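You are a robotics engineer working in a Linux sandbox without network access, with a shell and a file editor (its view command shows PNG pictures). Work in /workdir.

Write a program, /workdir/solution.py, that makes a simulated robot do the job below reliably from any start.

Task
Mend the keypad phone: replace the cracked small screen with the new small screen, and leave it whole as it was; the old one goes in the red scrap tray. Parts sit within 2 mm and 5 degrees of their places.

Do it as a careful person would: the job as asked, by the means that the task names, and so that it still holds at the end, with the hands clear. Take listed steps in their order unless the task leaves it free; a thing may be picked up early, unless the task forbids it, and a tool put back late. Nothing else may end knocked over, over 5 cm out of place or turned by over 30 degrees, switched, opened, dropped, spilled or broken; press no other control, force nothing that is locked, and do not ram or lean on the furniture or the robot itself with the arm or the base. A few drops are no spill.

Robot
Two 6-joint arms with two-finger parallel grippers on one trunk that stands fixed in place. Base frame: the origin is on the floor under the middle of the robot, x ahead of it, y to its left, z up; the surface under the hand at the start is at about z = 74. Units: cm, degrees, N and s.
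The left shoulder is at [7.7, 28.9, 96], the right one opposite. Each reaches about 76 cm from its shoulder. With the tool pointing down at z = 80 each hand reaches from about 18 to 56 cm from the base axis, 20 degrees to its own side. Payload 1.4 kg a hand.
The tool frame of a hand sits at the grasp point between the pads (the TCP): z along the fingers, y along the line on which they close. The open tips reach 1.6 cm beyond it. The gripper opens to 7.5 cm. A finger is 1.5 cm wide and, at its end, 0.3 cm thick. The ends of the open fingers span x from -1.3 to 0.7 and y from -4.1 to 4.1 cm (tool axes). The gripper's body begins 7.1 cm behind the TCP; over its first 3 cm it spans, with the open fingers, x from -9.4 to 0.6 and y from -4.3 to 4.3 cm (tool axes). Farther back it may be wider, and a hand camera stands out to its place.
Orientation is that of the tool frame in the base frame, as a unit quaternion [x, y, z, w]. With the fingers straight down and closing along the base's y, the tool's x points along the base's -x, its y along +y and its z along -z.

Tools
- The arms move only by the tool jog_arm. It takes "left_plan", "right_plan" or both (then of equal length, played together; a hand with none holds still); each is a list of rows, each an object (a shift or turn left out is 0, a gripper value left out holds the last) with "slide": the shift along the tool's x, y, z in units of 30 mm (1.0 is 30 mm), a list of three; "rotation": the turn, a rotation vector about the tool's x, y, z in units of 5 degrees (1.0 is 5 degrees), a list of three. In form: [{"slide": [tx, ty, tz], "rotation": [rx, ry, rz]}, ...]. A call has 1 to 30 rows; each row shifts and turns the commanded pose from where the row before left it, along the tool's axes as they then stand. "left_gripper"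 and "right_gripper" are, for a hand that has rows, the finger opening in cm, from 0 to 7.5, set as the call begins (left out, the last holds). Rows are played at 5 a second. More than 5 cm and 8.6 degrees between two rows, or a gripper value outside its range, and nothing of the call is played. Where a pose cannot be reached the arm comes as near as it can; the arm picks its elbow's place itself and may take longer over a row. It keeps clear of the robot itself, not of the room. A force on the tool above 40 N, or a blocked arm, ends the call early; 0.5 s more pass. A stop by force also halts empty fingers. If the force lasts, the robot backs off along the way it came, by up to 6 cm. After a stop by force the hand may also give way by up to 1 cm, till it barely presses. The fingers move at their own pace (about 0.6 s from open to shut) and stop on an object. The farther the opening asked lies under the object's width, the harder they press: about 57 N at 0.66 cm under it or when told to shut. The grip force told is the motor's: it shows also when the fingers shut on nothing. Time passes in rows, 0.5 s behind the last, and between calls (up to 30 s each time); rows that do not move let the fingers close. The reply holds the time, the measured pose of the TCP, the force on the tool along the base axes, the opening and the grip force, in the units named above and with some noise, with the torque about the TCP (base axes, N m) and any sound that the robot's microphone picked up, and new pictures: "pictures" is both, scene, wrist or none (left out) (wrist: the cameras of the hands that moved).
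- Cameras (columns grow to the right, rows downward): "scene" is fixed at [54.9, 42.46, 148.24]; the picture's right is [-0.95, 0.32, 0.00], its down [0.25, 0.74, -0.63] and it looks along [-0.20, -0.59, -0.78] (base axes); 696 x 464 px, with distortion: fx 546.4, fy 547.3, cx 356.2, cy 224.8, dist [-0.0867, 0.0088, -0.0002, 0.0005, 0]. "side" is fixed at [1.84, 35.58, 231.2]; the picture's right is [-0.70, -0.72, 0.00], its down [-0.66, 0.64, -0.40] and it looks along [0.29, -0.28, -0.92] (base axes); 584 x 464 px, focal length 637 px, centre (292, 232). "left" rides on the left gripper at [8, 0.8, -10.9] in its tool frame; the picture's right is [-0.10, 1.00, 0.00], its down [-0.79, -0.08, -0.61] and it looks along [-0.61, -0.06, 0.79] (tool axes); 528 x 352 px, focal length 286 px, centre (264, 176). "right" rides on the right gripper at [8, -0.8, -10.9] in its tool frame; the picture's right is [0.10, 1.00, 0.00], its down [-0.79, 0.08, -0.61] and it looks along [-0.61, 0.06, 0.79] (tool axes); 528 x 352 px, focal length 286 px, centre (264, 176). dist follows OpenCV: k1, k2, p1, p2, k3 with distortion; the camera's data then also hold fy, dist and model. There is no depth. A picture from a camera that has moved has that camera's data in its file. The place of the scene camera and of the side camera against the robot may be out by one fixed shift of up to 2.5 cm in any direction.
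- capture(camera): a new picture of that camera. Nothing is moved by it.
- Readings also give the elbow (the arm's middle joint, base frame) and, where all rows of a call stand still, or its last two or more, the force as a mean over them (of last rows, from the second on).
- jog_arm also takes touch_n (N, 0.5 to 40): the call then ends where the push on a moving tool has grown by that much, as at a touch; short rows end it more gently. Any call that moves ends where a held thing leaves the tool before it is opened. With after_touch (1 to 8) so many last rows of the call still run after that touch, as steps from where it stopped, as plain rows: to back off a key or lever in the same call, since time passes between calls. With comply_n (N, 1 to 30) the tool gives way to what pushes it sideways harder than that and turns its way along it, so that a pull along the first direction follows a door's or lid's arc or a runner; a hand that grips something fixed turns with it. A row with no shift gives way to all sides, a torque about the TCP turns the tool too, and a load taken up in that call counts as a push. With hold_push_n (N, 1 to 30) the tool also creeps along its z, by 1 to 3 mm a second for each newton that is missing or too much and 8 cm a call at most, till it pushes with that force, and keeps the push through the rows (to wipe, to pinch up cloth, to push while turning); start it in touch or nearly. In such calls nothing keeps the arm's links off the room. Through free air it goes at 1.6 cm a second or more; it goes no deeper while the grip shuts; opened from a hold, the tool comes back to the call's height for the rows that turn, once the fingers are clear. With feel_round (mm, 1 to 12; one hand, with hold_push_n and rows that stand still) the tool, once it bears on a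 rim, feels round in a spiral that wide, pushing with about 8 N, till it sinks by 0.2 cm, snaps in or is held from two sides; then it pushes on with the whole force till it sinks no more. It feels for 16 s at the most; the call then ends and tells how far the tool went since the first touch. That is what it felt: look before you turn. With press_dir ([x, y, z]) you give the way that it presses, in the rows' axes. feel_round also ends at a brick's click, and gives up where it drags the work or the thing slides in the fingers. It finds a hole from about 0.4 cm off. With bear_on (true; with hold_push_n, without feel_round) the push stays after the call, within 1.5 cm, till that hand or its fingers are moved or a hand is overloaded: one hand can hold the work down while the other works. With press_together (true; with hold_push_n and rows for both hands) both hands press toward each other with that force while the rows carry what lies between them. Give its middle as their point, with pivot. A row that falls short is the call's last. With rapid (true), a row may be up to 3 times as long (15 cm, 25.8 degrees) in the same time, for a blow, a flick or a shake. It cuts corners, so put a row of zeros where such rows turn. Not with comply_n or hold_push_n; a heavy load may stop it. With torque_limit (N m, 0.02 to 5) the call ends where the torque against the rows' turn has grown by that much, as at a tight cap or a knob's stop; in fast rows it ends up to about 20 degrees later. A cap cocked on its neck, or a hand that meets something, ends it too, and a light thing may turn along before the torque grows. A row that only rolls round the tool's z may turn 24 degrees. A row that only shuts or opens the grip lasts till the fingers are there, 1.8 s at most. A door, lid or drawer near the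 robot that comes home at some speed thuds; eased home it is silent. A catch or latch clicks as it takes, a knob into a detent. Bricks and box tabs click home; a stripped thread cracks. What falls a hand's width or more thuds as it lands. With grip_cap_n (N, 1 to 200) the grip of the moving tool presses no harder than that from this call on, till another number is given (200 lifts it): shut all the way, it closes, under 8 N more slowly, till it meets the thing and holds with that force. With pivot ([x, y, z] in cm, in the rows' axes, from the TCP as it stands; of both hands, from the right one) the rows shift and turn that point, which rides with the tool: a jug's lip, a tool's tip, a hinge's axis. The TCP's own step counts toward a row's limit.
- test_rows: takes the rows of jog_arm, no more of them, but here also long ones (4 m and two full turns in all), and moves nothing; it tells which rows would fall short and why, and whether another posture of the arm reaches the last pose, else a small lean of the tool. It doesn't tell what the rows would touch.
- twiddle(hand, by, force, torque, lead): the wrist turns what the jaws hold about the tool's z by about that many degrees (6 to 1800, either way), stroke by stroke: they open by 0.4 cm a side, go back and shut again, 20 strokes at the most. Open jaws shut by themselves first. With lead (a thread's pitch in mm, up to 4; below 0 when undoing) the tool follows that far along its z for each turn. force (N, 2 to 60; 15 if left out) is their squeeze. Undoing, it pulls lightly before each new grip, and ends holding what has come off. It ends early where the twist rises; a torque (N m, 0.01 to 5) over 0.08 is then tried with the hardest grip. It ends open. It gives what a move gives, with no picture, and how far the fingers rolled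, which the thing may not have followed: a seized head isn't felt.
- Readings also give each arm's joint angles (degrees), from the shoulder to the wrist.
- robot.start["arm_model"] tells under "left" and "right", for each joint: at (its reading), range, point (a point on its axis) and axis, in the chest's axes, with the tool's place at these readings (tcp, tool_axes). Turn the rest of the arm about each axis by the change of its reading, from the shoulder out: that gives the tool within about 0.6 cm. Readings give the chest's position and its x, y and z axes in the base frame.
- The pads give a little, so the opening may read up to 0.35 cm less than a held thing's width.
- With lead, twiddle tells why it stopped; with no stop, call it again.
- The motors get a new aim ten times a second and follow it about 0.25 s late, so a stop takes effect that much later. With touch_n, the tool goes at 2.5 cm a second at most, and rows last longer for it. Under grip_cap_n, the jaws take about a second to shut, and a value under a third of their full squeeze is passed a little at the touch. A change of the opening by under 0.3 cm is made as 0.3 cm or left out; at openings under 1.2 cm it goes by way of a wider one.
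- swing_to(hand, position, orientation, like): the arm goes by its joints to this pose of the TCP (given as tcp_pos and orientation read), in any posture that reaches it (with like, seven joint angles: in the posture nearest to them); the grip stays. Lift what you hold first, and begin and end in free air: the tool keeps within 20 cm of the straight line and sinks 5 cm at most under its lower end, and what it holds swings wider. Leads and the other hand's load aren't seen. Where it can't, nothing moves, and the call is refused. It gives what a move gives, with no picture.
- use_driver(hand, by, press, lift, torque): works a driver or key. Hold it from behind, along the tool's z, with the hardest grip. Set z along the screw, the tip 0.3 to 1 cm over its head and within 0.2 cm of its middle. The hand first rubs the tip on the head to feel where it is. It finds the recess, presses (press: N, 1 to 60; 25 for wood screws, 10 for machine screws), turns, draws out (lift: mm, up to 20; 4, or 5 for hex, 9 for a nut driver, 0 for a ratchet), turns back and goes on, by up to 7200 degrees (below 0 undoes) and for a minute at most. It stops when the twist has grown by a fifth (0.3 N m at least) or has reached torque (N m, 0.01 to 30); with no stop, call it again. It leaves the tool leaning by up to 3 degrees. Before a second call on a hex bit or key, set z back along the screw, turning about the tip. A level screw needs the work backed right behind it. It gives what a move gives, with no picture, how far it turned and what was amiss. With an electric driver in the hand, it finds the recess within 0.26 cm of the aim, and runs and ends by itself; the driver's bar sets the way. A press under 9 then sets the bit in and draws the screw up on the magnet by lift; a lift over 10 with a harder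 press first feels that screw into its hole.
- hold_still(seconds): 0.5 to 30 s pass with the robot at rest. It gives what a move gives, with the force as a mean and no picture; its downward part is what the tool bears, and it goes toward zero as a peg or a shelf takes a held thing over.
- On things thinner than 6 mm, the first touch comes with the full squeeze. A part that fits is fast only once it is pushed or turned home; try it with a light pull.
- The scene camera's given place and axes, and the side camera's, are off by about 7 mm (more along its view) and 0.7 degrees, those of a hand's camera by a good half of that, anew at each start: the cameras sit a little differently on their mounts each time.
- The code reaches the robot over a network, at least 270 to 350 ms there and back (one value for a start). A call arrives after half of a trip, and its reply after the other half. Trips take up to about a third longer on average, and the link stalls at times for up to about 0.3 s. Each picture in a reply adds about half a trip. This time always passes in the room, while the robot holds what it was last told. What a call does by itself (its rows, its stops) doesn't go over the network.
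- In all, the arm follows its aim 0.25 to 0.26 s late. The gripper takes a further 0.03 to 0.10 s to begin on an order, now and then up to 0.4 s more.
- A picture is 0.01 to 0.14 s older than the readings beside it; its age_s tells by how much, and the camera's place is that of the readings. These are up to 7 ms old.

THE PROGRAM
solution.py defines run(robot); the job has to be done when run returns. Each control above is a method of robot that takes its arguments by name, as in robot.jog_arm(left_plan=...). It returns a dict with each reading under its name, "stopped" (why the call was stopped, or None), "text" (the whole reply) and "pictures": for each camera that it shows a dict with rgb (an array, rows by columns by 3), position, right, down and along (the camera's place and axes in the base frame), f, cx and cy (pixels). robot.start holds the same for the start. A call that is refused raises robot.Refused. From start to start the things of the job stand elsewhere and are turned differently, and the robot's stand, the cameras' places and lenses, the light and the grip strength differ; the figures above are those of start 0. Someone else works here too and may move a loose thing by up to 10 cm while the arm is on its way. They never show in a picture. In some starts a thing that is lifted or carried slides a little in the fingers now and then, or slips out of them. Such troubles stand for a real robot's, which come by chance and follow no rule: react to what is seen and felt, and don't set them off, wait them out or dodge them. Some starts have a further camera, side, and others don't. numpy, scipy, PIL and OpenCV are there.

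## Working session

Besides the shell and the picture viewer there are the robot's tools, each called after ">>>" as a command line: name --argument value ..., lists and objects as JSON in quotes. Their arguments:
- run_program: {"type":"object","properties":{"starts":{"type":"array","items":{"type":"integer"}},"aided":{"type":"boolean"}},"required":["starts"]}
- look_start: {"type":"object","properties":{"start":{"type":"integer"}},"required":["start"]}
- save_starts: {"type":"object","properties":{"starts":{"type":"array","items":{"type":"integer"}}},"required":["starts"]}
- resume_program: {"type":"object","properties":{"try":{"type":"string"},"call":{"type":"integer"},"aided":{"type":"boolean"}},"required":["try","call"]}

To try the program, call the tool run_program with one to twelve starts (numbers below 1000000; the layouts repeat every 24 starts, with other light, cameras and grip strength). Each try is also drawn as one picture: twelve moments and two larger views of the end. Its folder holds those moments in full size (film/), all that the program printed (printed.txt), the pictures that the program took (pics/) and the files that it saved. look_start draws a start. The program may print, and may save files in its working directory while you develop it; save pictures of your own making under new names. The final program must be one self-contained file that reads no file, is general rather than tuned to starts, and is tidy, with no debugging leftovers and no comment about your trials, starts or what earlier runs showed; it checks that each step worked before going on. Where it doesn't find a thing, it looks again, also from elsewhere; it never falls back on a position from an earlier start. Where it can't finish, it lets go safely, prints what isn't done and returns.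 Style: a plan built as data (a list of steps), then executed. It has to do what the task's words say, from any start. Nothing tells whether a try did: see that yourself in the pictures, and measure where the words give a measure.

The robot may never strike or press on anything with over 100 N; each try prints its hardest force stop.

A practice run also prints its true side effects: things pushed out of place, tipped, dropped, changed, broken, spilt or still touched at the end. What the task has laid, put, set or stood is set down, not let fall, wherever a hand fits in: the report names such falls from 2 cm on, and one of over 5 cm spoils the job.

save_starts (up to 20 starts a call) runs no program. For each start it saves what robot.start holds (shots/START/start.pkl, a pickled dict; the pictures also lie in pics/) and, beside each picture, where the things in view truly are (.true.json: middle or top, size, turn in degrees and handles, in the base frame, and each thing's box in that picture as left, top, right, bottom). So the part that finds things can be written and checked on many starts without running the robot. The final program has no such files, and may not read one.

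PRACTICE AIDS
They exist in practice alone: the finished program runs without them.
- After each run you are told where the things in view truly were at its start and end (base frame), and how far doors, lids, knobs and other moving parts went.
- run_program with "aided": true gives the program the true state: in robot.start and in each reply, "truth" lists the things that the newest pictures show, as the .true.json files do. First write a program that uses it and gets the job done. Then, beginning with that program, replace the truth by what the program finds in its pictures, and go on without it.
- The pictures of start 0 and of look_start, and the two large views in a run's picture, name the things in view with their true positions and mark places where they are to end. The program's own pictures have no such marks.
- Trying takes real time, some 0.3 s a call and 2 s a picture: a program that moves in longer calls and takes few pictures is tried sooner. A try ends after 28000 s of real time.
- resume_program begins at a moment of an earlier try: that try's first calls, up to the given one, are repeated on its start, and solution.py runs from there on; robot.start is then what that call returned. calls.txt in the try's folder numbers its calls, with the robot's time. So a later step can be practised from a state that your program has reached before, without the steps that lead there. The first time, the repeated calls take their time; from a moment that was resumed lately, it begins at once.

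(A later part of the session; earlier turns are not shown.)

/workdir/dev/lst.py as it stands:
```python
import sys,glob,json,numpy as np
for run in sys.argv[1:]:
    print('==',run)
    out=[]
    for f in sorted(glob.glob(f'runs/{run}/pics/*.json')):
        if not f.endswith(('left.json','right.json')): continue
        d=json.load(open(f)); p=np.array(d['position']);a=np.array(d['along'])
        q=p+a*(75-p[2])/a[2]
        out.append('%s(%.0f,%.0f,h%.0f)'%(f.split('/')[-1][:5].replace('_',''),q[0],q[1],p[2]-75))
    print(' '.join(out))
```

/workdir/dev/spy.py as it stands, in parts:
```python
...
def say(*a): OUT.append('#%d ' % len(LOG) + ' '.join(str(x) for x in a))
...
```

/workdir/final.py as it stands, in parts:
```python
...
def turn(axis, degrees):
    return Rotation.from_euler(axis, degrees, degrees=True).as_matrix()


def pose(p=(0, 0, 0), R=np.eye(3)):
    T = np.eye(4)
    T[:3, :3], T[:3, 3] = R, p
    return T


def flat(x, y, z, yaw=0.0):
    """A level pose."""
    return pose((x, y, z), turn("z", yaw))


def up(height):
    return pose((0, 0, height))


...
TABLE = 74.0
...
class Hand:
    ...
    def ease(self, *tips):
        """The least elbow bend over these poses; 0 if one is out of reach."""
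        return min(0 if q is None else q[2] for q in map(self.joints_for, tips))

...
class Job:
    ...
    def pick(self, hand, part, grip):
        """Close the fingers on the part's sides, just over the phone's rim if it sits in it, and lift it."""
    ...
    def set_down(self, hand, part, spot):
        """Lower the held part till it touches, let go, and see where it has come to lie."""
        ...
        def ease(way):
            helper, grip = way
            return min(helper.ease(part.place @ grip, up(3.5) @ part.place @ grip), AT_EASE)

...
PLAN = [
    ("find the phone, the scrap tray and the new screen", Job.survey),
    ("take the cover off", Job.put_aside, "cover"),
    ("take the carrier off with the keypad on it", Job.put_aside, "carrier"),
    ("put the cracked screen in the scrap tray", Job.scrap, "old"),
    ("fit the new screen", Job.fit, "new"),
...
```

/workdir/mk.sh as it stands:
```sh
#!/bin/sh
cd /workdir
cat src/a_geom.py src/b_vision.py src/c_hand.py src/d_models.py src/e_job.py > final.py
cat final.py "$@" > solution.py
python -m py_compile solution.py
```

```bash
cd /workdir && cat src/b_vision.py; echo ------; cat dev/drop.py; echo -----; cat dev/spy.py; echo ----; cat dev/moved.py
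```

```text
# ---------------------------------------------------------------- fitting outline models to pictures

TABLE = 74.0
CELL = 0.25
BENCH = np.stack(np.meshgrid(np.arange(20, 66, CELL), np.arange(-48, 48, CELL), [0.0], indexing="ij"), -1)[:, :, 0]
MAT = np.array([115.0, 145.0, 125.0])
LIGHT = np.array([1.0, 1.0, 1.0]) / 3
BLUE = np.array([-0.5, -0.5, 1.0])
YELLOW = np.array([0.5, 0.3, -0.8])
GREEN = np.array([-0.6, 1.0, -0.4])
RED = np.array([1.0, -0.5, -0.5])
DARK = -LIGHT
MARK, TOP, FOOT, GROOVE = range(4)


def likeness(rgb, colour):
    """How like this colour the pixels are (0 to 1), with leeway for light and shade."""
    r, g, b = np.moveaxis(np.log((rgb + 20) / np.float32(np.add(colour, 20))), -1, 0)
    leeway = 0.07 + 0.15 * np.ptp(np.log(np.add(colour, 20)))
    return np.exp(-0.5 * (((r - g) ** 2 + (b - g) ** 2) / leeway ** 2 + ((r + g + b) / 1.4) ** 2))


def quality(match):
    """How good a fit or a search's hit is, from 0 to 1."""
    return match[-1]


def column(index):
    return property(lambda model: model.rows[:, index])


class Model:
    """A thing as coloured patches, boxes that hide what lies behind, and edges across which a colour cue drops."""

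    # One row for each edge point: its place, directions and cue; its edge's kind, bevel, blur bias, box and number.
    at, along, outward, cue = (column(slice(first, first + 3)) for first in (0, 3, 6, 9))
    kind, bevel, bias, owner, edge = map(column, range(12, 17))

    def __init__(self, pitch=0.2):
        self.pitch, self.patches, self.boxes, self.rows = pitch, [], np.zeros((0, 2, 3)), np.zeros((0, 17))

    def patch(self, colour, z, *rects, absent=False):
        self.patches.append((colour, absent, z, rects))
        return self

    def line(self, a, b, outward, cue, kind=MARK, bevel=0.0):
        a, b = np.array(a, float), np.array(b, float)
        count = max(2, round(norm(b - a) / self.pitch))
        shared = np.r_[(b - a) / norm(b - a), outward, cue, kind, bevel, 0, len(self.boxes) - 1, len(self.rows)]
        self.rows = np.vstack([self.rows, [np.r_[a + (b - a) * (k + 0.5) / count, shared] for k in range(count)]])
        return self

    def add(self, other, at, edges=True):
        """Set another model at a point of this one; without its edges it only hides."""
        if edges:
            self.rows = np.vstack([self.rows, other.rows + np.r_[at, np.zeros(12), len(self.boxes), len(self.rows)]])
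            for colour, absent, z, rects in other.patches:
                self.patch(colour, z + at[2], *np.add(rects, np.reshape(at[:2], (2, 1))), absent=absent)
        self.boxes = np.vstack([self.boxes, other.boxes + at])
        return self

    def rect(self, xs, ys, z, cue, sides="nfrl", corner=0.15, kind=MARK, bevel=0.0):
        """The near, far, right and left edges of a level rectangle."""
        (x0, x1), (y0, y1), b, c = xs, ys, bevel, corner
        ends = {"n": ((x0 + b, y0 + c), (x0 + b, y1 - c), (-1, 0, 0)),
                "f": ((x1 - b, y0 + c), (x1 - b, y1 - c), (1, 0, 0)),
                "r": ((x0 + c, y0 + b), (x1 - c, y0 + b), (0, -1, 0)),
                "l": ((x0 + c, y1 - b), (x1 - c, y1 - b), (0, 1, 0))}
        for side in sides:
            start, end, outward = ends[side]
            self.line((*start, z - b), (*end, z - b), outward, cue, kind, b)
        return self

    def box(self, xs, ys, zs, cue=None, top="nfrl", foot="nfrl", corner=0.15, bevel=0.0):
        """A box; with a cue, its top and foot edges count wherever they form its outline."""
        self.boxes = np.vstack([self.boxes, [np.transpose([xs, ys, zs])]])
        if cue is not None:
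            self.rect(xs, ys, zs[1], cue, top, corner, TOP, bevel).rect(xs, ys, zs[0], cue, foot, corner, FOOT)
        return self

    def hole(self, xs, ys, zs, cue, top="nfrl", foot="nfrl", corner=0.15):
        """A recess or window; the cue is that of what shows through it."""
        first = len(self.rows)
        self.rect(xs, ys, zs[1], cue, top, corner, TOP).rect(xs, ys, zs[0], cue, foot, corner, FOOT)
        self.rows[first:, 6:12] *= -1
        return self

    def extent(self):
        """Half the length and half the width."""
        return np.abs(self.boxes[..., :2]).max((0, 1))

    def outline(self, eye):
        """Edge points as seen from the eye, their outward normals, and which of them form an edge."""
        normal = np.cross(self.along, self.at - eye)
        normal *= (np.sign((normal * self.outward).sum(1)) / norm(normal, axis=1))[:, None]
        facing = ((eye - self.at) * self.outward).sum(1) > 0
        return self.at + normal * self.bevel[:, None], normal, self.kind != np.where(facing, TOP, FOOT)

    def hides(self, eye, points, owner=None):
        rays = points - eye + 1e-9
        spans = (self.boxes[None] - eye) / rays[:, None, None, :]
        enter, leave = spans.min(2).max(2), spans.max(2).min(2)
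        hit = (enter < leave) & (leave > 0) & (enter < 1 - 0.12 / norm(rays, axis=1, keepdims=True))
        if owner is not None:
            hit &= owner[:, None] != np.arange(len(self.boxes))
        return hit.any(1)


class View:
    """One picture, colour-balanced on the bench mat. Poses here are in the camera's frame."""

    def __init__(self, picture):
        rgb = picture["rgb"].astype(np.float32)
        r, g, b = np.moveaxis(rgb, 2, 0)
        mat = (g > np.maximum(r, b)) & (g > 0.54 * (r + b)) & (g > 50)
        gain = np.float32(MAT / np.median(rgb[mat], axis=0) if mat.mean() > 0.02 else np.ones(3))
        glare = np.clip((rgb - 205) / 50, 0, 1)  # an overexposed channel is truly brighter than it reads
        self.rgb, self.soft = rgb * gain, cv2.GaussianBlur(rgb * (gain + glare * (gain.max() - gain)), (0, 0), 0.6)
        self.f, self.centre = picture["f"], np.array([picture["cx"], picture["cy"]]) - 0.5
        axes = np.transpose([picture["right"], picture["down"], picture["along"]])
        self.stated = pose(picture["position"], Rotation.from_matrix(axes).as_matrix())
        self.masked = np.zeros(rgb.shape[:2], np.uint8)

    def pixels(self, points):
        return points[..., :2] / points[..., 2:] * self.f + self.centre

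    def frames(self, points):
        """Which of these points lie within the picture."""
        px = self.pixels(points)
        return (points[:, 2] > 3) & (px > 4).all(1) & (px < np.array(self.masked.shape[::-1]) - 5).all(1)

    def from_above(self, camera, colour, z, unseen, absent=False):
        """How like (or unlike) this colour each cell of the bench looks, taken to lie at height z."""
        like = np.where(self.masked, unseen, np.abs(absent - likeness(self.soft, colour))).astype(np.float32)
        seen = apply(inv(camera), BENCH + (0, 0, z))
        px = np.where(seen[..., 2:] > 3, self.pixels(seen), -9).astype(np.float32)
        return cv2.remap(like, px, None, cv2.INTER_LINEAR, borderValue=unseen)

    def search(self, camera, model, z, allowed=True):
        """The level pose at height z where the model's patches match best, and how well (0 to 1)."""
        maps = []
        for colour, absent, height, rects in model.patches:
            like = self.from_above(camera, colour, z + height, 0.1, absent) * allowed
            thin = np.ptp(rects, axis=2).min() < 0.58
            maps.append(cv2.dilate(like, np.ones((3, 3))) if thin else like)
        half = int(norm(model.extent()) / CELL) + 6
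        cells = np.moveaxis(np.mgrid[-half:half + 1, -half:half + 1], 0, -1) * CELL
        best = None, 0.0
        for yaw in range(-90, 90, 6):
            x, y = np.moveaxis(cells @ turn("z", yaw)[:2, :2], -1, 0)
            score = 1.0
            for like, (*_, rects) in zip(maps, model.patches):
                inside = np.any([(x0 <= x) & (x <= x1) & (y0 <= y) & (y <= y1) for (x0, x1), (y0, y1) in rects], 0)
                score = score * np.maximum(cv2.filter2D(like, -1, inside / inside.sum()), 0.01) ** (1 / len(maps))
            if score.max() > best[1]:
                best = flat(*BENCH[np.unravel_index(score.argmax(), score.shape)][:2], z, yaw), score.max()
        return best

    def edges(self, model, T, others=()):
        """The model's edge points in plain sight: indices, places, pixels and pixel normals."""
        eye = inv(T)[:3, 3]
        points, normal, used = model.outline(eye)
        seen = apply(T, points)
        px, i = self.pixels(seen), np.flatnonzero(used & self.frames(seen))
        free = self.masked[tuple(px[i, ::-1].round().astype(int).T)] == 0
        for aside in (-2.5, 2.5):
            near = points[i] + normal[i] * aside * seen[i, 2:] / self.f
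            free &= ~model.hides(eye, near, model.owner[i])
            for other, To in others:
                free &= ~other.hides(inv(To)[:3, 3], apply(inv(To) @ T, near))
        i = i[free]
        along = self.pixels(apply(T, points[i] + 0.01 * model.along[i])) - px[i]
        across = np.c_[-along[:, 1], along[:, 0]] / norm(along, axis=1, keepdims=True)
        across *= np.sign(((self.pixels(apply(T, points[i] + 0.01 * normal[i])) - px[i]) * across).sum(1))[:, None]
        return i, points[i], px[i], across

    def offsets(self, model, i, px, across, reach):
        """How far along each normal the picture has its edge, and whether it has one."""
        steps = np.arange(-reach - 3, reach + 3.01, 0.5)
        grid = px[:, None] + steps[None, :, None] * across[:, None]
        along = np.c_[across[:, 1], -across[:, 0]][:, None]
        colours = sum(cv2.remap(self.rgb, (grid + k * along).astype(np.float32), None, cv2.INTER_LINEAR,
                                borderMode=cv2.BORDER_REPLICATE) for k in (-1, 0, 1)) / 3
        profile = np.einsum("nmc,nc->nm", colours, model.cue[i])
        drop = np.where((model.kind[i] == GROOVE)[:, None], -4 * gaussian_filter1d(profile, 1.8, axis=1, order=2),
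                        -2 * gaussian_filter1d(profile, 1.4, axis=1, order=1))
        a, b, c, steps = drop[:, 5:-7], drop[:, 6:-6], drop[:, 7:-5], steps[6:-6]
        merit = np.where((b >= a) & (b > c) & (b > 1.5), b, 0) * np.exp(-(steps / reach) ** 2)
        best = np.arange(len(i)), merit.argmax(1)
        a, b, c = a[best], b[best], c[best]
        return steps[best[1]] + 0.25 * (a - c) / np.minimum(a - 2 * b + c, -1e-6) - model.bias[i], merit[best] > 0

    def learn(self, model, T):
        """From a thing at a known pose, learn how far this camera's blur shifts each of its edges."""
        i, _, px, across = self.edges(model, T)
        offset, found = self.offsets(model, i, px, across, 2)
        for edge in np.unique(model.edge[i]):
            its = model.edge[i] == edge
            if found[its].sum() >= max(3, 0.7 * its.sum()):
                model.bias[model.edge == edge] += np.median(offset[its & found])

    def slopes(self, T, points, across):
        """Pixel motion along the normals for a small move of the model in its own axes."""
        seen = apply(T, points)
        shift = np.c_[across, -(across * seen[:, :2]).sum(1) / seen[:, 2]] * (self.f / seen[:, 2:]) @ T[:3, :3]
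        return np.c_[shift, np.radians(np.cross(points, shift))]

    def refine(self, model, T, expected, doubt, others=(), reaches=(6, 4, 3, 2, 2)):
        """Pull the model from T onto the picture's edges: pose, its covariance, share of edges met."""
        prior = inv(doubt)
        for reach in reaches:
            i, points, px, across = self.edges(model, T, others)
            if len(i) < 12:
                return expected, doubt, 0.0
            offset, found = self.offsets(model, i, px, across, reach)
            goal = (px * across).sum(1) + offset
            for k in range(5):
                miss = goal - (self.pixels(apply(T, points)) * across).sum(1)
                J = self.slopes(T, points, across)
                weighted = J.T * (found / (1 + (miss / max(0.7, 0.8 * reach * 0.7 ** k)) ** 2) ** 2)
                H = weighted @ J + prior
                T = T @ to_pose(np.linalg.solve(H, weighted @ miss - prior @ to_vector(inv(expected) @ T)))
        met, lengthwise = found & (np.abs(miss) < 0.8), np.abs(model.along[i, 0]) > 0.5
        return T, inv(H), min(met[group].mean() for group in (lengthwise, ~lengthwise) if group.sum() >= 6)

    def scan(self, model, T, shift, turns=((0, 0, 0),), scales=(1,), others=()):
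        """The pose near T whose edges lie best on the picture's, by sliding them over it."""
        smooth = cv2.GaussianBlur(self.rgb, (0, 0), 1.8)
        slope = np.dstack([cv2.Sobel(smooth, -1, 1, 0), cv2.Sobel(smooth, -1, 0, 1)]) / 8
        slope = np.pad(slope * (self.masked == 0)[..., None], ((shift, shift), (shift, shift), (0, 0)))
        best, result = 0.0, T
        for angles in turns:
            for scale in scales:
                guess = T @ pose(R=turn("xyz", angles))
                guess[:3, 3] *= scale
                i, _, px, across = self.edges(model, guess, others)
                some = np.flatnonzero(model.kind[i] != GROOVE)[::2]
                if len(some) < 8:
                    continue
                score = 0.0
                for (x, y), normal, cue in zip(px[some].round().astype(int), across[some], model.cue[i[some]]):
                    window = slope[y:y + 2 * shift + 1:2, x:x + 2 * shift + 1:2]
                    score += np.clip(-window @ np.outer(normal, cue).ravel() / 4, -0.3, 1) / len(some)
                if score.max() > best:
                    y, x = np.unravel_index(score.argmax(), score.shape)
                    ray = np.r_[(px.mean(0) - self.centre) / self.f, 1]
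                    swing = Rotation.align_vectors([ray + np.r_[2 * x - shift, 2 * y - shift, 0] / self.f], [ray])[0]
                    best, result = score.max(), pose(R=swing.as_matrix()) @ guess
        return result


------
# dev only: lets parts fall on the way, to exercise the recovery
RNG = []
plain_carry = Job.carry
DROPPED = {}
def carry(j, hand, part, goal):
    if not RNG: RNG.append(np.random.default_rng(zlib.crc32(hand.robot.start['pictures']['left']['rgb'].tobytes())))
    if RNG[0].random() < DROP_CHANCE and DROPPED.get(part.name, 0) < 1:
        DROPPED[part.name] = 1
        tip, here = goal @ inv(part.held), hand.tip()
        f = RNG[0].random()
        mid = here @ to_pose(f * to_vector(inv(here) @ tip))
        mid[2, 3] = max(TABLE + part.seat[2, 3] + part.clearance + (tip - goal)[2, 3], here[2, 3] if f < .1 else 0)
        hand.travel(mid, mid[2, 3])
        hand.play([STILL] * 2, grip=part.width + 0.5)
        hand.play([STILL] * 5, grip=0)
        say('INJECTED DROP', part.name, '%.2f' % f, hand.width)
        print('injected drop', part.name, '%.2f' % f)
        raise Trouble('dropped')
    return plain_carry(j, hand, part, goal)
Job.carry = carry
DROP_CHANCE = 0.4
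-----

import pickle, sys, traceback, zlib
np.set_printoptions(precision=2, suppress=True, linewidth=200)
LOG, OUT, JOB = [], [], []
def say(*a): OUT.append('#%d ' % len(LOG) + ' '.join(str(x) for x in a))
class Spy:
    def __init__(s, robot): s.r = robot; s.start = robot.start; s.Refused = robot.Refused
    def __getattr__(s, name):
        def f(**kw):
            r = getattr(s.r, name)(**kw)
            LOG.append(dict(call=name, kw=kw, r=r, tag='', st={h.side: dict(errors=h.errors.copy(), mount=h.mount.copy(), command=h.command.copy(), q=h.q.copy(), width=h.width) for h in JOB[0].hands}, fits=[]))
            extra = [t for t in r['text'].split('\n') if not t.startswith(('left_', 'right_', 'chest', 'clock', 'stops so')) and 'joints allow' not in t]
            if extra and name != 'capture': say('   TEXT', [e[:90] for e in extra], r.get(('left' if 'left_plan' in kw else 'right') + '_force'))
            return r
        return f
def true_of(name):
    key = {'cover': 'blue phone cover', 'carrier': 'steel carrier', 'new screen': 'new small', 'cracked screen': 'cracked', 'keypad': 'keypad', 'phone': 'phone clamp', 'scrap tray': 'red scrap'}[name]
    for t in LOG[-1]['r'].get('truth', []):
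        if 'centre' in t and (t['name'] == key or key != 'keypad' and t['name'].startswith(key)): return 'true %s %s %s' % (t['centre'], t['yaw'] + 90, t['tilt'])
    return ''
def wrap(cls, name, before=None, after=None):
    f = getattr(cls, name)
    def g(s, *a, **k):
        if before: before(s, *a, **k)
        r = f(s, *a, **k)
        if after: after(s, r, *a, **k)
        return r
    setattr(cls, name, g)
def nm(a): return [getattr(x, 'name', getattr(x, 'side', x if isinstance(x, str) else '')) for x in a]
for n in ('pick', 'set_down', 'insert', 'find', 'recover', 'snap_shut', 'fit', 'scrap', 'put_aside'):
    if hasattr(Job, n): wrap(Job, n, before=lambda s, *a, n=n, **k: say('==', n, *nm(a), *[x for x in a if isinstance(x, Exception)]))
SH = [0]
def _ref(v, r, model, T, *a, **k):
    SH[0] = r[2]
    if LOG: LOG[-1]["fits"].append(dict(T=r[0], share=r[2], made=made(model), others=[(made(m), t) for m, t in (a[2] if len(a) > 2 else k.get("others", ()))]))
def made(m):
    for t in JOB[0].things:
        if t.model is m: return [(t.name, (0, 0, 0), True)]
    return [(made(o)[0][0], tuple(at), e) for o, at, e in m.made]
wrap(Model, 'add', before=lambda m, o, at, edges=True: m.__dict__.setdefault('made', []).append((o, at, edges)))
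wrap(View, 'refine', after=_ref)
def _see(j, ok, h, v, t, *a, **k):
    txt = 'tip %s' % to_vector(inv(t.place @ t.grip) @ h.tip()) if isinstance(t, Part) else ''
    if isinstance(t, Part) and (t.seated or a[0] is NEAR_SEAT): txt += ' seat %s' % to_vector(inv(j.clamp.place @ t.seat) @ t.place)
    elif t is not j.clamp or a[0] is not JUST_SEEN: txt += ' at %s' % to_vector(t.place)
    for p in j.parts.values():
        if p.seated and t is j.clamp and abs(h.width - p.width - 1.1) < .2: txt += ' tip/%s %s' % (p.name, to_vector(inv(j.clamp.place @ p.seat @ p.grip) @ h.tip())[:3])
        if p.holder and t is j.clamp: txt += ' %s %s F %s' % (p.name, to_vector(inv(j.clamp.place @ p.seat) @ h.tip() @ p.held), h.reply[h.side + '_force'])
    say('see', t.name, '%.2f' % SH[0], txt, true_of(t.name) if t is not j.clamp else '')
wrap(Job, 'fits', after=_see)
wrap(Job, 'see_held', after=lambda j, r, h, p: say('held', p.name, '%.2f' % SH[0], 'NONE' if r is None else '', to_vector(p.held @ p.grip), 'w', h.width, true_of(p.name)))
wrap(Job, 'spot_in', after=lambda j, r, h, v, t: say('spot', h.side, t.name, None if r is None else to_vector(r)[[0, 1, 2, 5]]))
wrap(Job, 'free_spot', after=lambda j, r, *a: say('free', r[:2, 3]))
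wrap(Job, '__init__', before=lambda j, r: JOB.append(j))
wrap(Hand, 'calibrate', after=lambda h, r, v: say('calibrate', h.side, '%.2f' % SH[0]))
wrap(Hand, 'grip', after=lambda h, r, w, **k: w == 0 and say('grip', h.width, h.reply[h.side + '_grasp_force']))
wrap(Trouble, '__init__', before=lambda t, m: say('!!TROUBLE', m))
plain_run = run
def run(robot):
    try:
        plain_run(Spy(robot))
    except Exception:
        say(traceback.format_exc()); print('CRASH', traceback.format_exc()[-200:])
    finally:
        open('trace.txt', 'w').write('\n'.join(OUT) + '\n')
        for l in LOG:
            for p in l['r'].get('pictures', {}).values(): p['rgb'] = cv2.imencode('.png', p['rgb'])[1]
        pickle.dump(LOG, open('log.pkl', 'wb'))
wrap(Job, 'identify', after=lambda j, r, h, v, t, f: say('identify', t.name, r, 'need', f))
wrap(View, 'frames', after=lambda v, r, p: sys._getframe(2).f_code.co_name == 'identify' and say('  framed %.2f' % r.mean()))
----
import sys,pickle
for run in sys.argv[2:]:
    L=pickle.load(open(f'runs/{run}/log.pkl','rb'))
    last={}
    for k,l in enumerate(L,1):
        for t in l['r'].get('truth',[]):
            if 'centre' in t and any(t['name'].startswith(w) for w in sys.argv[1].split(',')):
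                v=(t['centre'],t['yaw']+90,t['tilt'])
                if last.get(t['name'],(None,0))[0]!=v: print(run,k,t['name'],v,'(last seen %s)'%last.get(t['name'],(0,0))[1])
                last[t['name']]=v,k
```

```bash
cd /workdir && cat > dev/nearlay.py <<'EOF'
# dev only: after a part has been laid aside, the hand moves it close to the robot and forgets that it did
plain_aside = Job.put_aside
MOVED = {}
def put_aside(j, name):
    plain_aside(j, name)
    hand = j.worker
    rng = np.random.default_rng(zlib.crc32(hand.robot.start['pictures']['left']['rgb'].tobytes()))
    which = ('cover', 'carrier')[rng.integers(2)]
    if name == which and name not in MOVED:
        MOVED[name] = 1
        part = j.parts[name]
        was = part.place.copy()
        grip = part.grip @ pose(R=turn('y', 30))
        for x in np.arange(25.0 + rng.random() * 2, 33, 0.5):
            spot = flat(x, was[1, 3] + rng.uniform(-3, 3), TABLE, rng.uniform(-15, 15))
            if hand.ease(spot @ grip, up(3.5) @ spot @ grip): break
        say('STAGE', name, 'from', was[:2, 3], 'to', spot[:2, 3])
        print('staged', name, spot[:2, 3].round(1))
        j.pick(hand, part, grip)
        j.set_down(hand, part, spot)
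        part.place = was
Job.put_aside = put_aside
PLAN[:] = [(t, put_aside if s is plain_aside else s, *a) for t, s, *a in PLAN]
EOF
sed -n 1,200p dev/spy.py | grep -n "PLAN" ; ./mk.sh dev/spy.py dev/nearlay.py && echo ok
```

```text
ok
```

>>> run_program --starts '[236,237,238,239,240,241]'

```text
start 236: the program ran to its end; ended at 327 s after 209 calls; force stops 0; side effects: none; picture: runs/040_start236/film.png
truly, at the start (base frame, cm): new small screen middle [43.9, 15.8, 75.3], turned -73.0 degrees; steel carrier middle [51.0, -6.0, 76.9], turned -90.0 degrees; keypad middle [48.4, -6.0, 77.4], turned -90.0 degrees; keypad phone body middle [51.0, -6.0, 76.3], turned -90.0 degrees; blue phone cover middle [51.0, -6.0, 77.0], turned -90.0 degrees; cracked small screen middle [53.6, -6.0, 76.8], turned -90.0 degrees; red scrap tray top [48.6, -31.1, 74.4], turned -62.0 degrees; blue parts tray middle [43.9, 15.8, 74.5], turned -73.0 degrees; phone clamp middle [51.0, -6.0, 75.2], turned -90.0 degrees; red scrap tray middle [48.6, -31.1, 74.5], turned -62.0 degrees
truly, at the end (base frame, cm): new small screen middle [53.6, -6.0, 76.8], turned -90.0 degrees; steel carrier middle [51.0, -6.0, 76.9], turned -90.0 degrees; keypad middle [48.4, -6.0, 77.4], turned -90.0 degrees; keypad phone body middle [51.0, -6.0, 76.3], turned -90.0 degrees; blue phone cover middle [51.0, -6.0, 77.0], turned -90.0 degrees; cracked small screen middle [48.5, -31.2, 74.6], turned -89.0 degrees; red scrap tray top [48.6, -31.1, 74.4], turned -62.0 degrees; blue parts tray middle [43.9, 15.8, 74.5], turned -73.0 degrees; red scrap tray middle [48.6, -31.1, 74.5], turned -62.0 degrees; phone clamp middle [51.0, -6.0, 75.2], turned -90.0 degrees
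The phone is mended.

start 237: the program ran to its end; ended at 365 s after 241 calls; force stops 0; side effects: none; picture: runs/040_start237/film.png
truly, at the start (base frame, cm): new small screen middle [47.5, 23.8, 75.3], turned -72.0 degrees; steel carrier middle [51.0, 4.0, 76.9], turned -90.0 degrees; keypad middle [48.4, 4.0, 77.4], turned -90.0 degrees; keypad phone body middle [51.0, 4.0, 76.3], turned -90.0 degrees; blue phone cover middle [51.0, 4.0, 77.0], turned -90.0 degrees; cracked small screen middle [53.6, 4.0, 76.8], turned -90.0 degrees; red scrap tray top [51.9, -21.3, 74.4], turned -76.0 degrees; blue parts tray middle [47.5, 23.8, 74.5], turned -72.0 degrees; red scrap tray middle [51.9, -21.3, 74.5], turned -76.0 degrees; phone clamp middle [51.0, 4.0, 75.2], turned -90.0 degrees
truly, at the end (base frame, cm): new small screen middle [53.6, 4.0, 76.8], turned -90.0 degrees; steel carrier middle [51.0, 4.0, 76.9], turned -90.0 degrees; keypad middle [48.4, 4.0, 77.4], turned -90.0 degrees; keypad phone body middle [51.0, 4.0, 76.3], turned -90.0 degrees; blue phone cover middle [51.0, 4.0, 77.0], turned -90.0 degrees; cracked small screen middle [53.3, -20.7, 74.6], turned -79.0 degrees; red scrap tray top [51.9, -21.3, 74.4], turned -76.0 degrees; blue parts tray middle [47.5, 23.8, 74.5], turned -72.0 degrees; red scrap tray middle [51.9, -21.3, 74.5], turned -76.0 degrees; phone clamp middle [51.0, 4.0, 75.2], turned -90.0 degrees
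The phone is mended.

start 238: the program ran to its end; ended at 333 s after 222 calls; force stops 0; side effects: none; picture: runs/040_start238/film.png
truly, at the start (base frame, cm): new small screen middle [50.6, 20.0, 75.3], turned -123.0 degrees; steel carrier middle [51.0, -6.0, 76.9], turned -90.0 degrees; keypad middle [48.4, -6.0, 77.4], turned -90.0 degrees; keypad phone body middle [51.0, -6.0, 76.3], turned -90.0 degrees; blue phone cover middle [51.0, -6.0, 77.0], turned -90.0 degrees; cracked small screen middle [53.6, -6.0, 76.8], turned -90.0 degrees; red scrap tray top [52.0, -25.3, 74.4], turned -91.0 degrees; red scrap tray middle [52.0, -25.3, 74.5], turned -91.0 degrees; phone clamp middle [51.0, -6.0, 75.2], turned -90.0 degrees; blue parts tray middle [50.6, 20.0, 74.5], turned -123.0 degrees
truly, at the end (base frame, cm): new small screen middle [53.6, -6.0, 76.8], turned -90.0 degrees; steel carrier middle [51.0, -6.0, 76.9], turned -90.0 degrees; keypad middle [48.4, -6.0, 77.4], turned -90.0 degrees; keypad phone body middle [51.0, -6.0, 76.3], turned -90.0 degrees; blue phone cover middle [51.0, -6.0, 77.0], turned -90.0 degrees; cracked small screen middle [52.3, -25.4, 74.6], turned -85.0 degrees; red scrap tray top [52.0, -25.3, 74.4], turned -91.0 degrees; red scrap tray middle [52.0, -25.3, 74.5], turned -91.0 degrees; blue parts tray middle [50.6, 20.0, 74.5], turned -123.0 degrees; phone clamp middle [51.0, -6.0, 75.2], turned -90.0 degrees
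The phone is mended.

start 239: the program ran to its end; ended at 349 s after 199 calls; force stops 0; side effects: none; picture: runs/040_start239/film.png
truly, at the start (base frame, cm): new small screen middle [48.8, 19.7, 75.3], turned -64.0 degrees; steel carrier middle [51.0, 4.0, 76.9], turned -90.0 degrees; keypad middle [48.4, 4.0, 77.4], turned -90.0 degrees; keypad phone body middle [51.0, 4.0, 76.3], turned -90.0 degrees; blue phone cover middle [51.0, 4.0, 77.0], turned -90.0 degrees; cracked small screen middle [53.6, 4.0, 76.8], turned -90.0 degrees; red scrap tray top [48.9, -16.8, 74.4], turned -118.0 degrees; red scrap tray middle [48.9, -16.8, 74.5], turned -118.0 degrees; blue parts tray middle [48.8, 19.7, 74.5], turned -64.0 degrees; phone clamp middle [51.0, 4.0, 75.2], turned -90.0 degrees
truly, at the end (base frame, cm): new small screen middle [53.6, 4.0, 76.8], turned -90.0 degrees; steel carrier middle [43.9, 9.2, 75.6], turned -93.0 degrees; keypad middle [41.4, 9.3, 76.0], turned -100.0 degrees; keypad phone body middle [51.0, 4.0, 76.3], turned -90.0 degrees; blue phone cover middle [35.9, 13.8, 74.5], turned -89.0 degrees; cracked small screen middle [48.8, -16.9, 74.6], turned -76.0 degrees; red scrap tray top [48.9, -16.8, 74.4], turned -118.0 degrees; blue parts tray middle [48.8, 19.7, 74.5], turned -64.0 degrees; red scrap tray middle [48.9, -16.8, 74.5], turned -118.0 degrees; phone clamp middle [51.0, 4.0, 75.2], turned -90.0 degrees
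put the carrier and the keypad back: the left hand was stopped: stopped in row 9 (left hand): the held thing left the tool; the commanded pose is now the measured one
put the carrier and the keypad back: the carrier is not where it was
put the carrier and the keypad back: the carrier is not where it was
put the carrier and the keypad back: the carrier is not where it was
put the carrier and the keypad back: the carrier is not where it was
put the carrier and the keypad back: the carrier is not where it was
put the carrier and the keypad back: the carrier is not where it was
put the carrier and the keypad back: the carrier is not where it was
Not done: put the carrier and the keypad back; put the cover back; press the cover home; see that the cracked screen is still in the scrap tray

start 240: the program ran to its end; ended at 308 s after 214 calls; force stops 0; side effects: none; picture: runs/040_start240/film.png
truly, at the start (base frame, cm): new small screen middle [45.9, 14.4, 75.3], turned -119.0 degrees; keypad middle [48.4, -6.0, 77.4], turned -90.0 degrees; keypad phone body middle [51.0, -6.0, 76.3], turned -90.0 degrees; blue phone cover middle [51.0, -6.0, 77.0], turned -90.0 degrees; cracked small screen middle [53.6, -6.0, 76.8], turned -90.0 degrees; red scrap tray top [51.7, -27.1, 74.4], turned -114.0 degrees; red scrap tray middle [51.7, -27.1, 74.5], turned -114.0 degrees; phone clamp middle [51.0, -6.0, 75.2], turned -90.0 degrees; blue parts tray middle [45.9, 14.4, 74.5], turned -119.0 degrees
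truly, at the end (base frame, cm): new small screen middle [53.6, -6.0, 76.8], turned -90.0 degrees; steel carrier middle [51.0, -6.0, 76.9], turned -90.0 degrees; keypad middle [48.4, -5.9, 77.4], turned -90.0 degrees; keypad phone body middle [51.0, -6.0, 76.3], turned -90.0 degrees; blue phone cover middle [51.0, -6.0, 77.0], turned -90.0 degrees; cracked small screen middle [51.7, -27.2, 74.6], turned -86.0 degrees; red scrap tray top [51.7, -27.1, 74.4], turned -114.0 degrees; blue parts tray middle [45.9, 14.4, 74.5], turned -119.0 degrees; red scrap tray middle [51.7, -27.1, 74.5], turned -114.0 degrees; phone clamp middle [51.0, -6.0, 75.2], turned -90.0 degrees
The phone is mended.

start 241: the program ran to its end; ended at 351 s after 218 calls; force stops 0; side effects: none; picture: runs/040_start241/film.png
truly, at the start (base frame, cm): new small screen middle [45.0, 26.5, 75.3], turned -54.0 degrees; steel carrier middle [51.0, 4.0, 76.9], turned -90.0 degrees; keypad middle [48.4, 4.0, 77.4], turned -90.0 degrees; keypad phone body middle [51.0, 4.0, 76.3], turned -90.0 degrees; blue phone cover middle [51.0, 4.0, 77.0], turned -90.0 degrees; cracked small screen middle [53.6, 4.0, 76.8], turned -90.0 degrees; red scrap tray top [49.3, -20.8, 74.4], turned -79.0 degrees; blue parts tray middle [45.0, 26.5, 74.5], turned -54.0 degrees; phone clamp middle [51.0, 4.0, 75.2], turned -90.0 degrees; red scrap tray middle [49.3, -20.8, 74.5], turned -79.0 degrees; keypad phone leaflet middle [74.5, 10.6, 87.3], turned -87.0 degrees
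truly, at the end (base frame, cm): new small screen middle [53.6, 4.0, 76.8], turned -90.0 degrees; steel carrier middle [51.0, 4.0, 76.9], turned -90.0 degrees; keypad middle [48.4, 4.0, 77.4], turned -90.0 degrees; keypad phone body middle [51.0, 4.0, 76.3], turned -90.0 degrees; blue phone cover middle [51.0, 4.0, 77.0], turned -90.0 degrees; cracked small screen middle [49.4, -21.1, 74.6], turned -78.0 degrees; red scrap tray top [49.4, -20.8, 74.4], turned -79.0 degrees; blue parts tray middle [45.0, 26.5, 74.5], turned -54.0 degrees; red scrap tray middle [49.4, -20.8, 74.5], turned -79.0 degrees; phone clamp middle [51.0, 4.0, 75.2], turned -90.0 degrees
The phone is mended.
```

```bash
cd /workdir && grep -n "TROUBLE" runs/040_start239/trace.txt | head -3; n=$(grep -n "TROUBLE" runs/040_start239/trace.txt | head -1 | cut -d: -f1); sed -n "$((n-16)),$((n+60))p" runs/040_start239/trace.txt | cut -c1-200; python dev/lst.py 040_start239 | tail -32
```

```text
117:#147 !!TROUBLE the left hand was stopped: stopped in row 9 (left hand): the held thing left the tool; the commanded pose is now the measured one
127:#156 !!TROUBLE the carrier is not where it was
136:#162 !!TROUBLE the carrier is not where it was
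#126 see phone 0.98  new screen [-0.01  0.04  1.03 -0.33 -0.29  0.07] F [-3.0, 1.7, 0.1] 
#128 held new screen 1.00  [-0.03 -0.01 -0.05  0.12  0.03 -0.18] w 3.09 
#128 see phone 0.99  new screen [-0.05 -0.03  0.39  0.27  0.3   0.02] F [-3.9, 1.5, 0.3] 
#130 held new screen 1.00  [-0.03 -0.01 -0.05  0.13  0.17 -0.18] w 3.09 
#130 see phone 0.99  new screen [ 0.01 -0.03  0.    0.26  0.36 -0.02] F [0.2, -0.6, 3.3] 
#135 see phone 0.98  
#135 see new screen 1.00 tip [-0.03  0.06  3.12  0.33  0.6   0.  ] seat [ 0.05 -0.04 -0.05 -0.05 -0.26  0.13] 
#135 == pick left carrier 
#137 see carrier 0.95 tip [ 0.44 -0.22  3.97 -0.38 -0.36  0.17] at [36.13  6.51 74.04  0.    0.01 -0.14] 
#139 see carrier 0.99 tip [ 0.04 -0.02  1.2  -0.17  0.15  0.19] at [36.12  6.51 74.04  0.    0.01 -0.14] 
#141 see carrier 0.97 tip [-0.01 -0.01  0.08  0.02  0.19 -0.12] at [36.13  6.53 74.04  0.    0.01 -0.15] 
#143 see carrier 0.98 tip [ 0.   -0.02  0.03 -0.01  0.21 -0.09] at [36.13  6.54 74.04  0.    0.01 -0.13] 
#144 grip 3.95 51.6
#146 held carrier 0.98  [-0.01 -0.02  0.01 -0.   -0.36 -0.07] w 3.95 
#146 == insert left carrier
#147    TEXT ['stopped in row 9 (left hand): the held thing left the tool; the commanded pose is now the '] [-2.0, 0.9, 0.2]
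#147 !!TROUBLE the left hand was stopped: stopped in row 9 (left hand): the held thing left the tool; the commanded pose is now the measured one
#148 == find carrier left
#150 spot left carrier [44.    9.75 76.5  -6.  ]
#152 spot left carrier [43.75  9.5  76.5  -6.  ]
#152 see carrier 0.70 tip [ -2.58   1.2    9.33   6.73   4.61 -24.96] at [44.14  9.24 76.17 -7.59 -2.63 -3.66] 
#152   framed 1.00
#152 identify carrier True need 0.8
#152 == pick left carrier 
#154 see carrier 0.55 tip [-0.28 -0.54  4.48  1.78  3.72 -1.04] at [ 45.18   8.84  75.86 -10.15  -6.81  -2.75] 
#156 see carrier 0.44 tip [ 0.16 -0.26  1.35  0.14  0.15 -0.03] at [ 45.18   8.84  75.86 -10.15  -6.81  -2.75] 
#156 !!TROUBLE the carrier is not where it was
#156 == find carrier left
#158 spot left carrier [44.5  9.  76.5 -6. ]
#160 spot left carrier [43.75  9.5  77.5  -6.  ]
#160 see carrier 0.68 tip [ -2.22   0.53   8.92   6.01   4.79 -25.9 ] at [44.51  9.11 76.64 -7.05 -3.31 -3.49] 
#160   framed 1.00
#160 identify carrier True need 0.8
#160 == pick left carrier 
#162 see carrier 0.51 tip [ 0.2  -0.54  3.51  0.16  0.22 -0.24] at [44.51  9.11 76.64 -7.05 -3.31 -3.49] 
#162 !!TROUBLE the carrier is not where it was
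#162 == find carrier left
#164 spot left carrier [44.5  9.  76.5 -6. ]
#166 spot left carrier [44.5  9.  76.5 -6. ]
#166 see carrier 0.63 tip [ -2.3    0.42   9.     6.37   5.25 -25.46] at [44.48  9.06 76.57 -7.56 -3.45 -3.83] 
#166   framed 1.00
#166 identify carrier True need 0.8
#166 == pick left carrier 
#168 see carrier 0.56 tip [-0.34 -0.7   4.34  3.17  4.07 -1.65] at [ 45.39   9.01  76.3  -10.93  -7.22  -2.72] 
#170 see carrier 0.45 tip [ 0.2  -0.21  1.21  0.21 -0.29 -0.14] at [ 45.39   9.01  76.3  -10.93  -7.22  -2.72] 
#170 !!TROUBLE the carrier is not where it was
#170 == find carrier left
#172 spot left carrier [45.    8.75 76.5  -6.  ]
#174 spot left carrier [44.25  9.25 77.5  -6.  ]
#174 see carrier 0.65 tip [ -1.75   0.35   8.43   5.86   5.15 -25.25] at [44.53  9.1  77.1  -7.03 -3.53 -4.11] 
#174   framed 1.00
#174 identify carrier True need 0.8
#174 == pick left carrier 
#176 see carrier 0.55 tip [-0.41 -0.64  4.45  2.34  4.44 -1.66] at [45.46  8.99 76.76 -9.72 -7.81 -3.03] 
#178 see carrier 0.49 tip [ 0.07 -0.23  1.1   0.35  0.49 -0.24] at [45.46  8.99 76.76 -9.72 -7.81 -3.03] 
#178 !!TROUBLE the carrier is not where it was
#178 == find carrier left
#180 spot left carrier [44.5   9.25 77.5  -6.  ]
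#182 spot left carrier [44.5   9.25 77.5  -6.  ]
#182 see carrier 0.66 tip [ -2.16   0.74   9.04   5.96   5.17 -24.54] at [44.47  9.26 77.55 -7.1  -3.71 -4.29] 
#182   framed 1.00
#182 identify carrier True need 0.8
#182 == pick left carrier 
#184 see carrier 0.53 tip [ 0.13 -0.53  3.4  -0.06  0.23 -0.4 ] at [44.47  9.26 77.55 -7.1  -3.71 -4.29] 
#184 !!TROUBLE the carrier is not where it was
#184 == find carrier left
#186 spot left carrier [44.25  9.25 77.5  -6.  ]
#188 spot left carrier [44.25  9.25 77.5  -6.  ]
#188 see carrier 0.64 tip [ -2.37   0.58   9.01   5.95   5.9  -25.09] at [44.44  9.17 77.5  -7.06 -4.12 -4.37] 
#188   framed 1.00
#188 identify carrier True need 0.8
#188 == pick left carrier 
#190 see carrier 0.56 tip [-0.39 -0.68  4.31  2.23  3.95 -1.41] at [45.33  9.07 77.23 -9.55 -7.83 -3.42] 
#192 see carrier 0.51 tip [ 0.07 -0.12  1.22  0.4   0.23 -0.17] at [45.33  9.07 77.23 -9.55 -7.83 -3.42] 
#192 !!TROUBLE the carrier is not where it was
#192 == find carrier left
#194 spot left carrier [44.5  9.  77.5 -6. ]
== 040_start239
000l(47,12,h32) 000r(49,-7,h32) 004l(70,2,h27) 006l(65,-4,h20) 009l(69,2,h27) 011l(61,16,h15) 016r(63,14,h19) 019r(63,18,h20) 021r(72,-1,h27) 024r(64,-10,h18) 028l(64,-3,h20) 030l(65,-5,h20) 033l(52,3,h25) 035l(64,3,h14) 038l(60,3,h12) 040l(58,3,h11) 044l(61,3,h12) 047l(41,14,h10) 049l(38,14,h8) 055l(44,14,h11) 058l(52,3,h24) 060l(63,3,h14) 063l(59,3,h12) 065l(57,3,h11) 069l(59,3,h12) 072l(40,6,h9) 074l(37,6,h8) 080l(44,6,h11) 083l(49,-15,h25) 085l(66,3,h14) 088l(63,3,h12) 090l(60,4,h10) 094l(62,4,h11) 096l(41,-0,h9) 099l(38,-0,h8) 104l(44,-0,h11) 108r(47,13,h19) 110r(47,13,h19) 112r(47,13,h19) 115r(44,11,h15) 118r(44,2,h12) 120r(40,1,h9) 122r(38,1,h8) 126r(39,1,h9) 128r(57,-14,h11) 130r(54,-15,h10) 133r(52,-15,h8) 138r(57,-13,h11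) 142l(59,24,h12) 144l(55,22,h10) 146l(53,21,h9) 150l(54,22,h10) 152l(61,9,h11) 154l(62,3,h11) 156l(61,3,h11) 159l(60,3,h10) 164l(66,3,h14) 166l(45,6,h12) 169l(40,6,h9) 171l(38,6,h8) 173l(38,6,h8) 176l(39,6,h9) 181l(61,1,h20) 183l(58,1,h19) 186l(56,7,h13) 188l(52,8,h9) 190l(56,2,h19) 192l(57,0,h19) 195l(56,7,h13) 197l(55,2,h19) 199l(57,1,h19) 202l(56,7,h13) 204l(52,8,h9) 206l(56,2,h19) 208l(57,1,h19) 211l(56,7,h13) 213l(52,8,h9) 215l(55,3,h18) 217l(57,1,h19) 220l(56,7,h13) 222l(54,3,h18) 224l(57,1,h19) 226l(56,7,h13) 228l(52,8,h9) 231l(54,3,h18) 233l(57,1,h19) 235l(56,7,h13)
```

View /workdir/runs/040_start239/film.png

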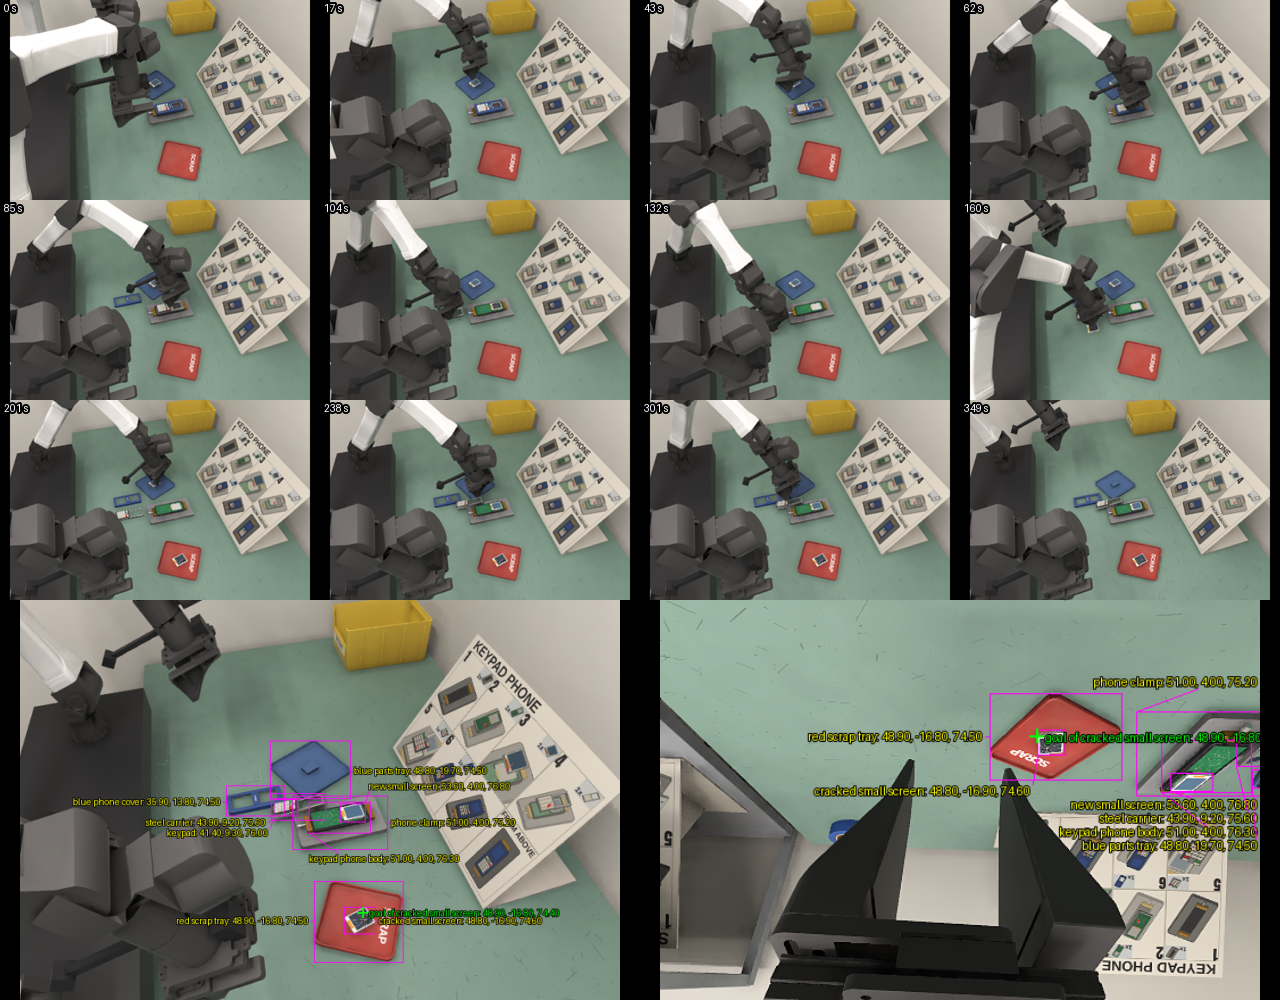

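```bash
cd /workdir && cat dev/pm.py; python dev/pm.py 040_start239 176,183,186,188 0,352,100,430 2
```

```text
import sys,glob,cv2,numpy as np
run=sys.argv[1];ks=sys.argv[2].split(',');y0,y1,x0,x1=map(int,sys.argv[3].split(','));sc=float(sys.argv[4])
ims=[]
for k in ks:
    f=[f for f in glob.glob(f'runs/{run}/pics/{int(k):03d}_*.png') if 'left' in f or 'right' in f][0]
    im=cv2.resize(cv2.imread(f)[y0:y1,x0:x1],None,fx=sc,fy=sc,interpolation=cv2.INTER_CUBIC);cv2.putText(im,k,(4,16),0,.6,(0,255,255),1);ims.append(im)
n=max(1,1900//ims[0].shape[1]);ims+=[ims[0]*0]*(-len(ims)%n)
cv2.imwrite('pics/a.png',np.vstack([np.hstack(ims[i:i+n]) for i in range(0,len(ims),n)]))
```

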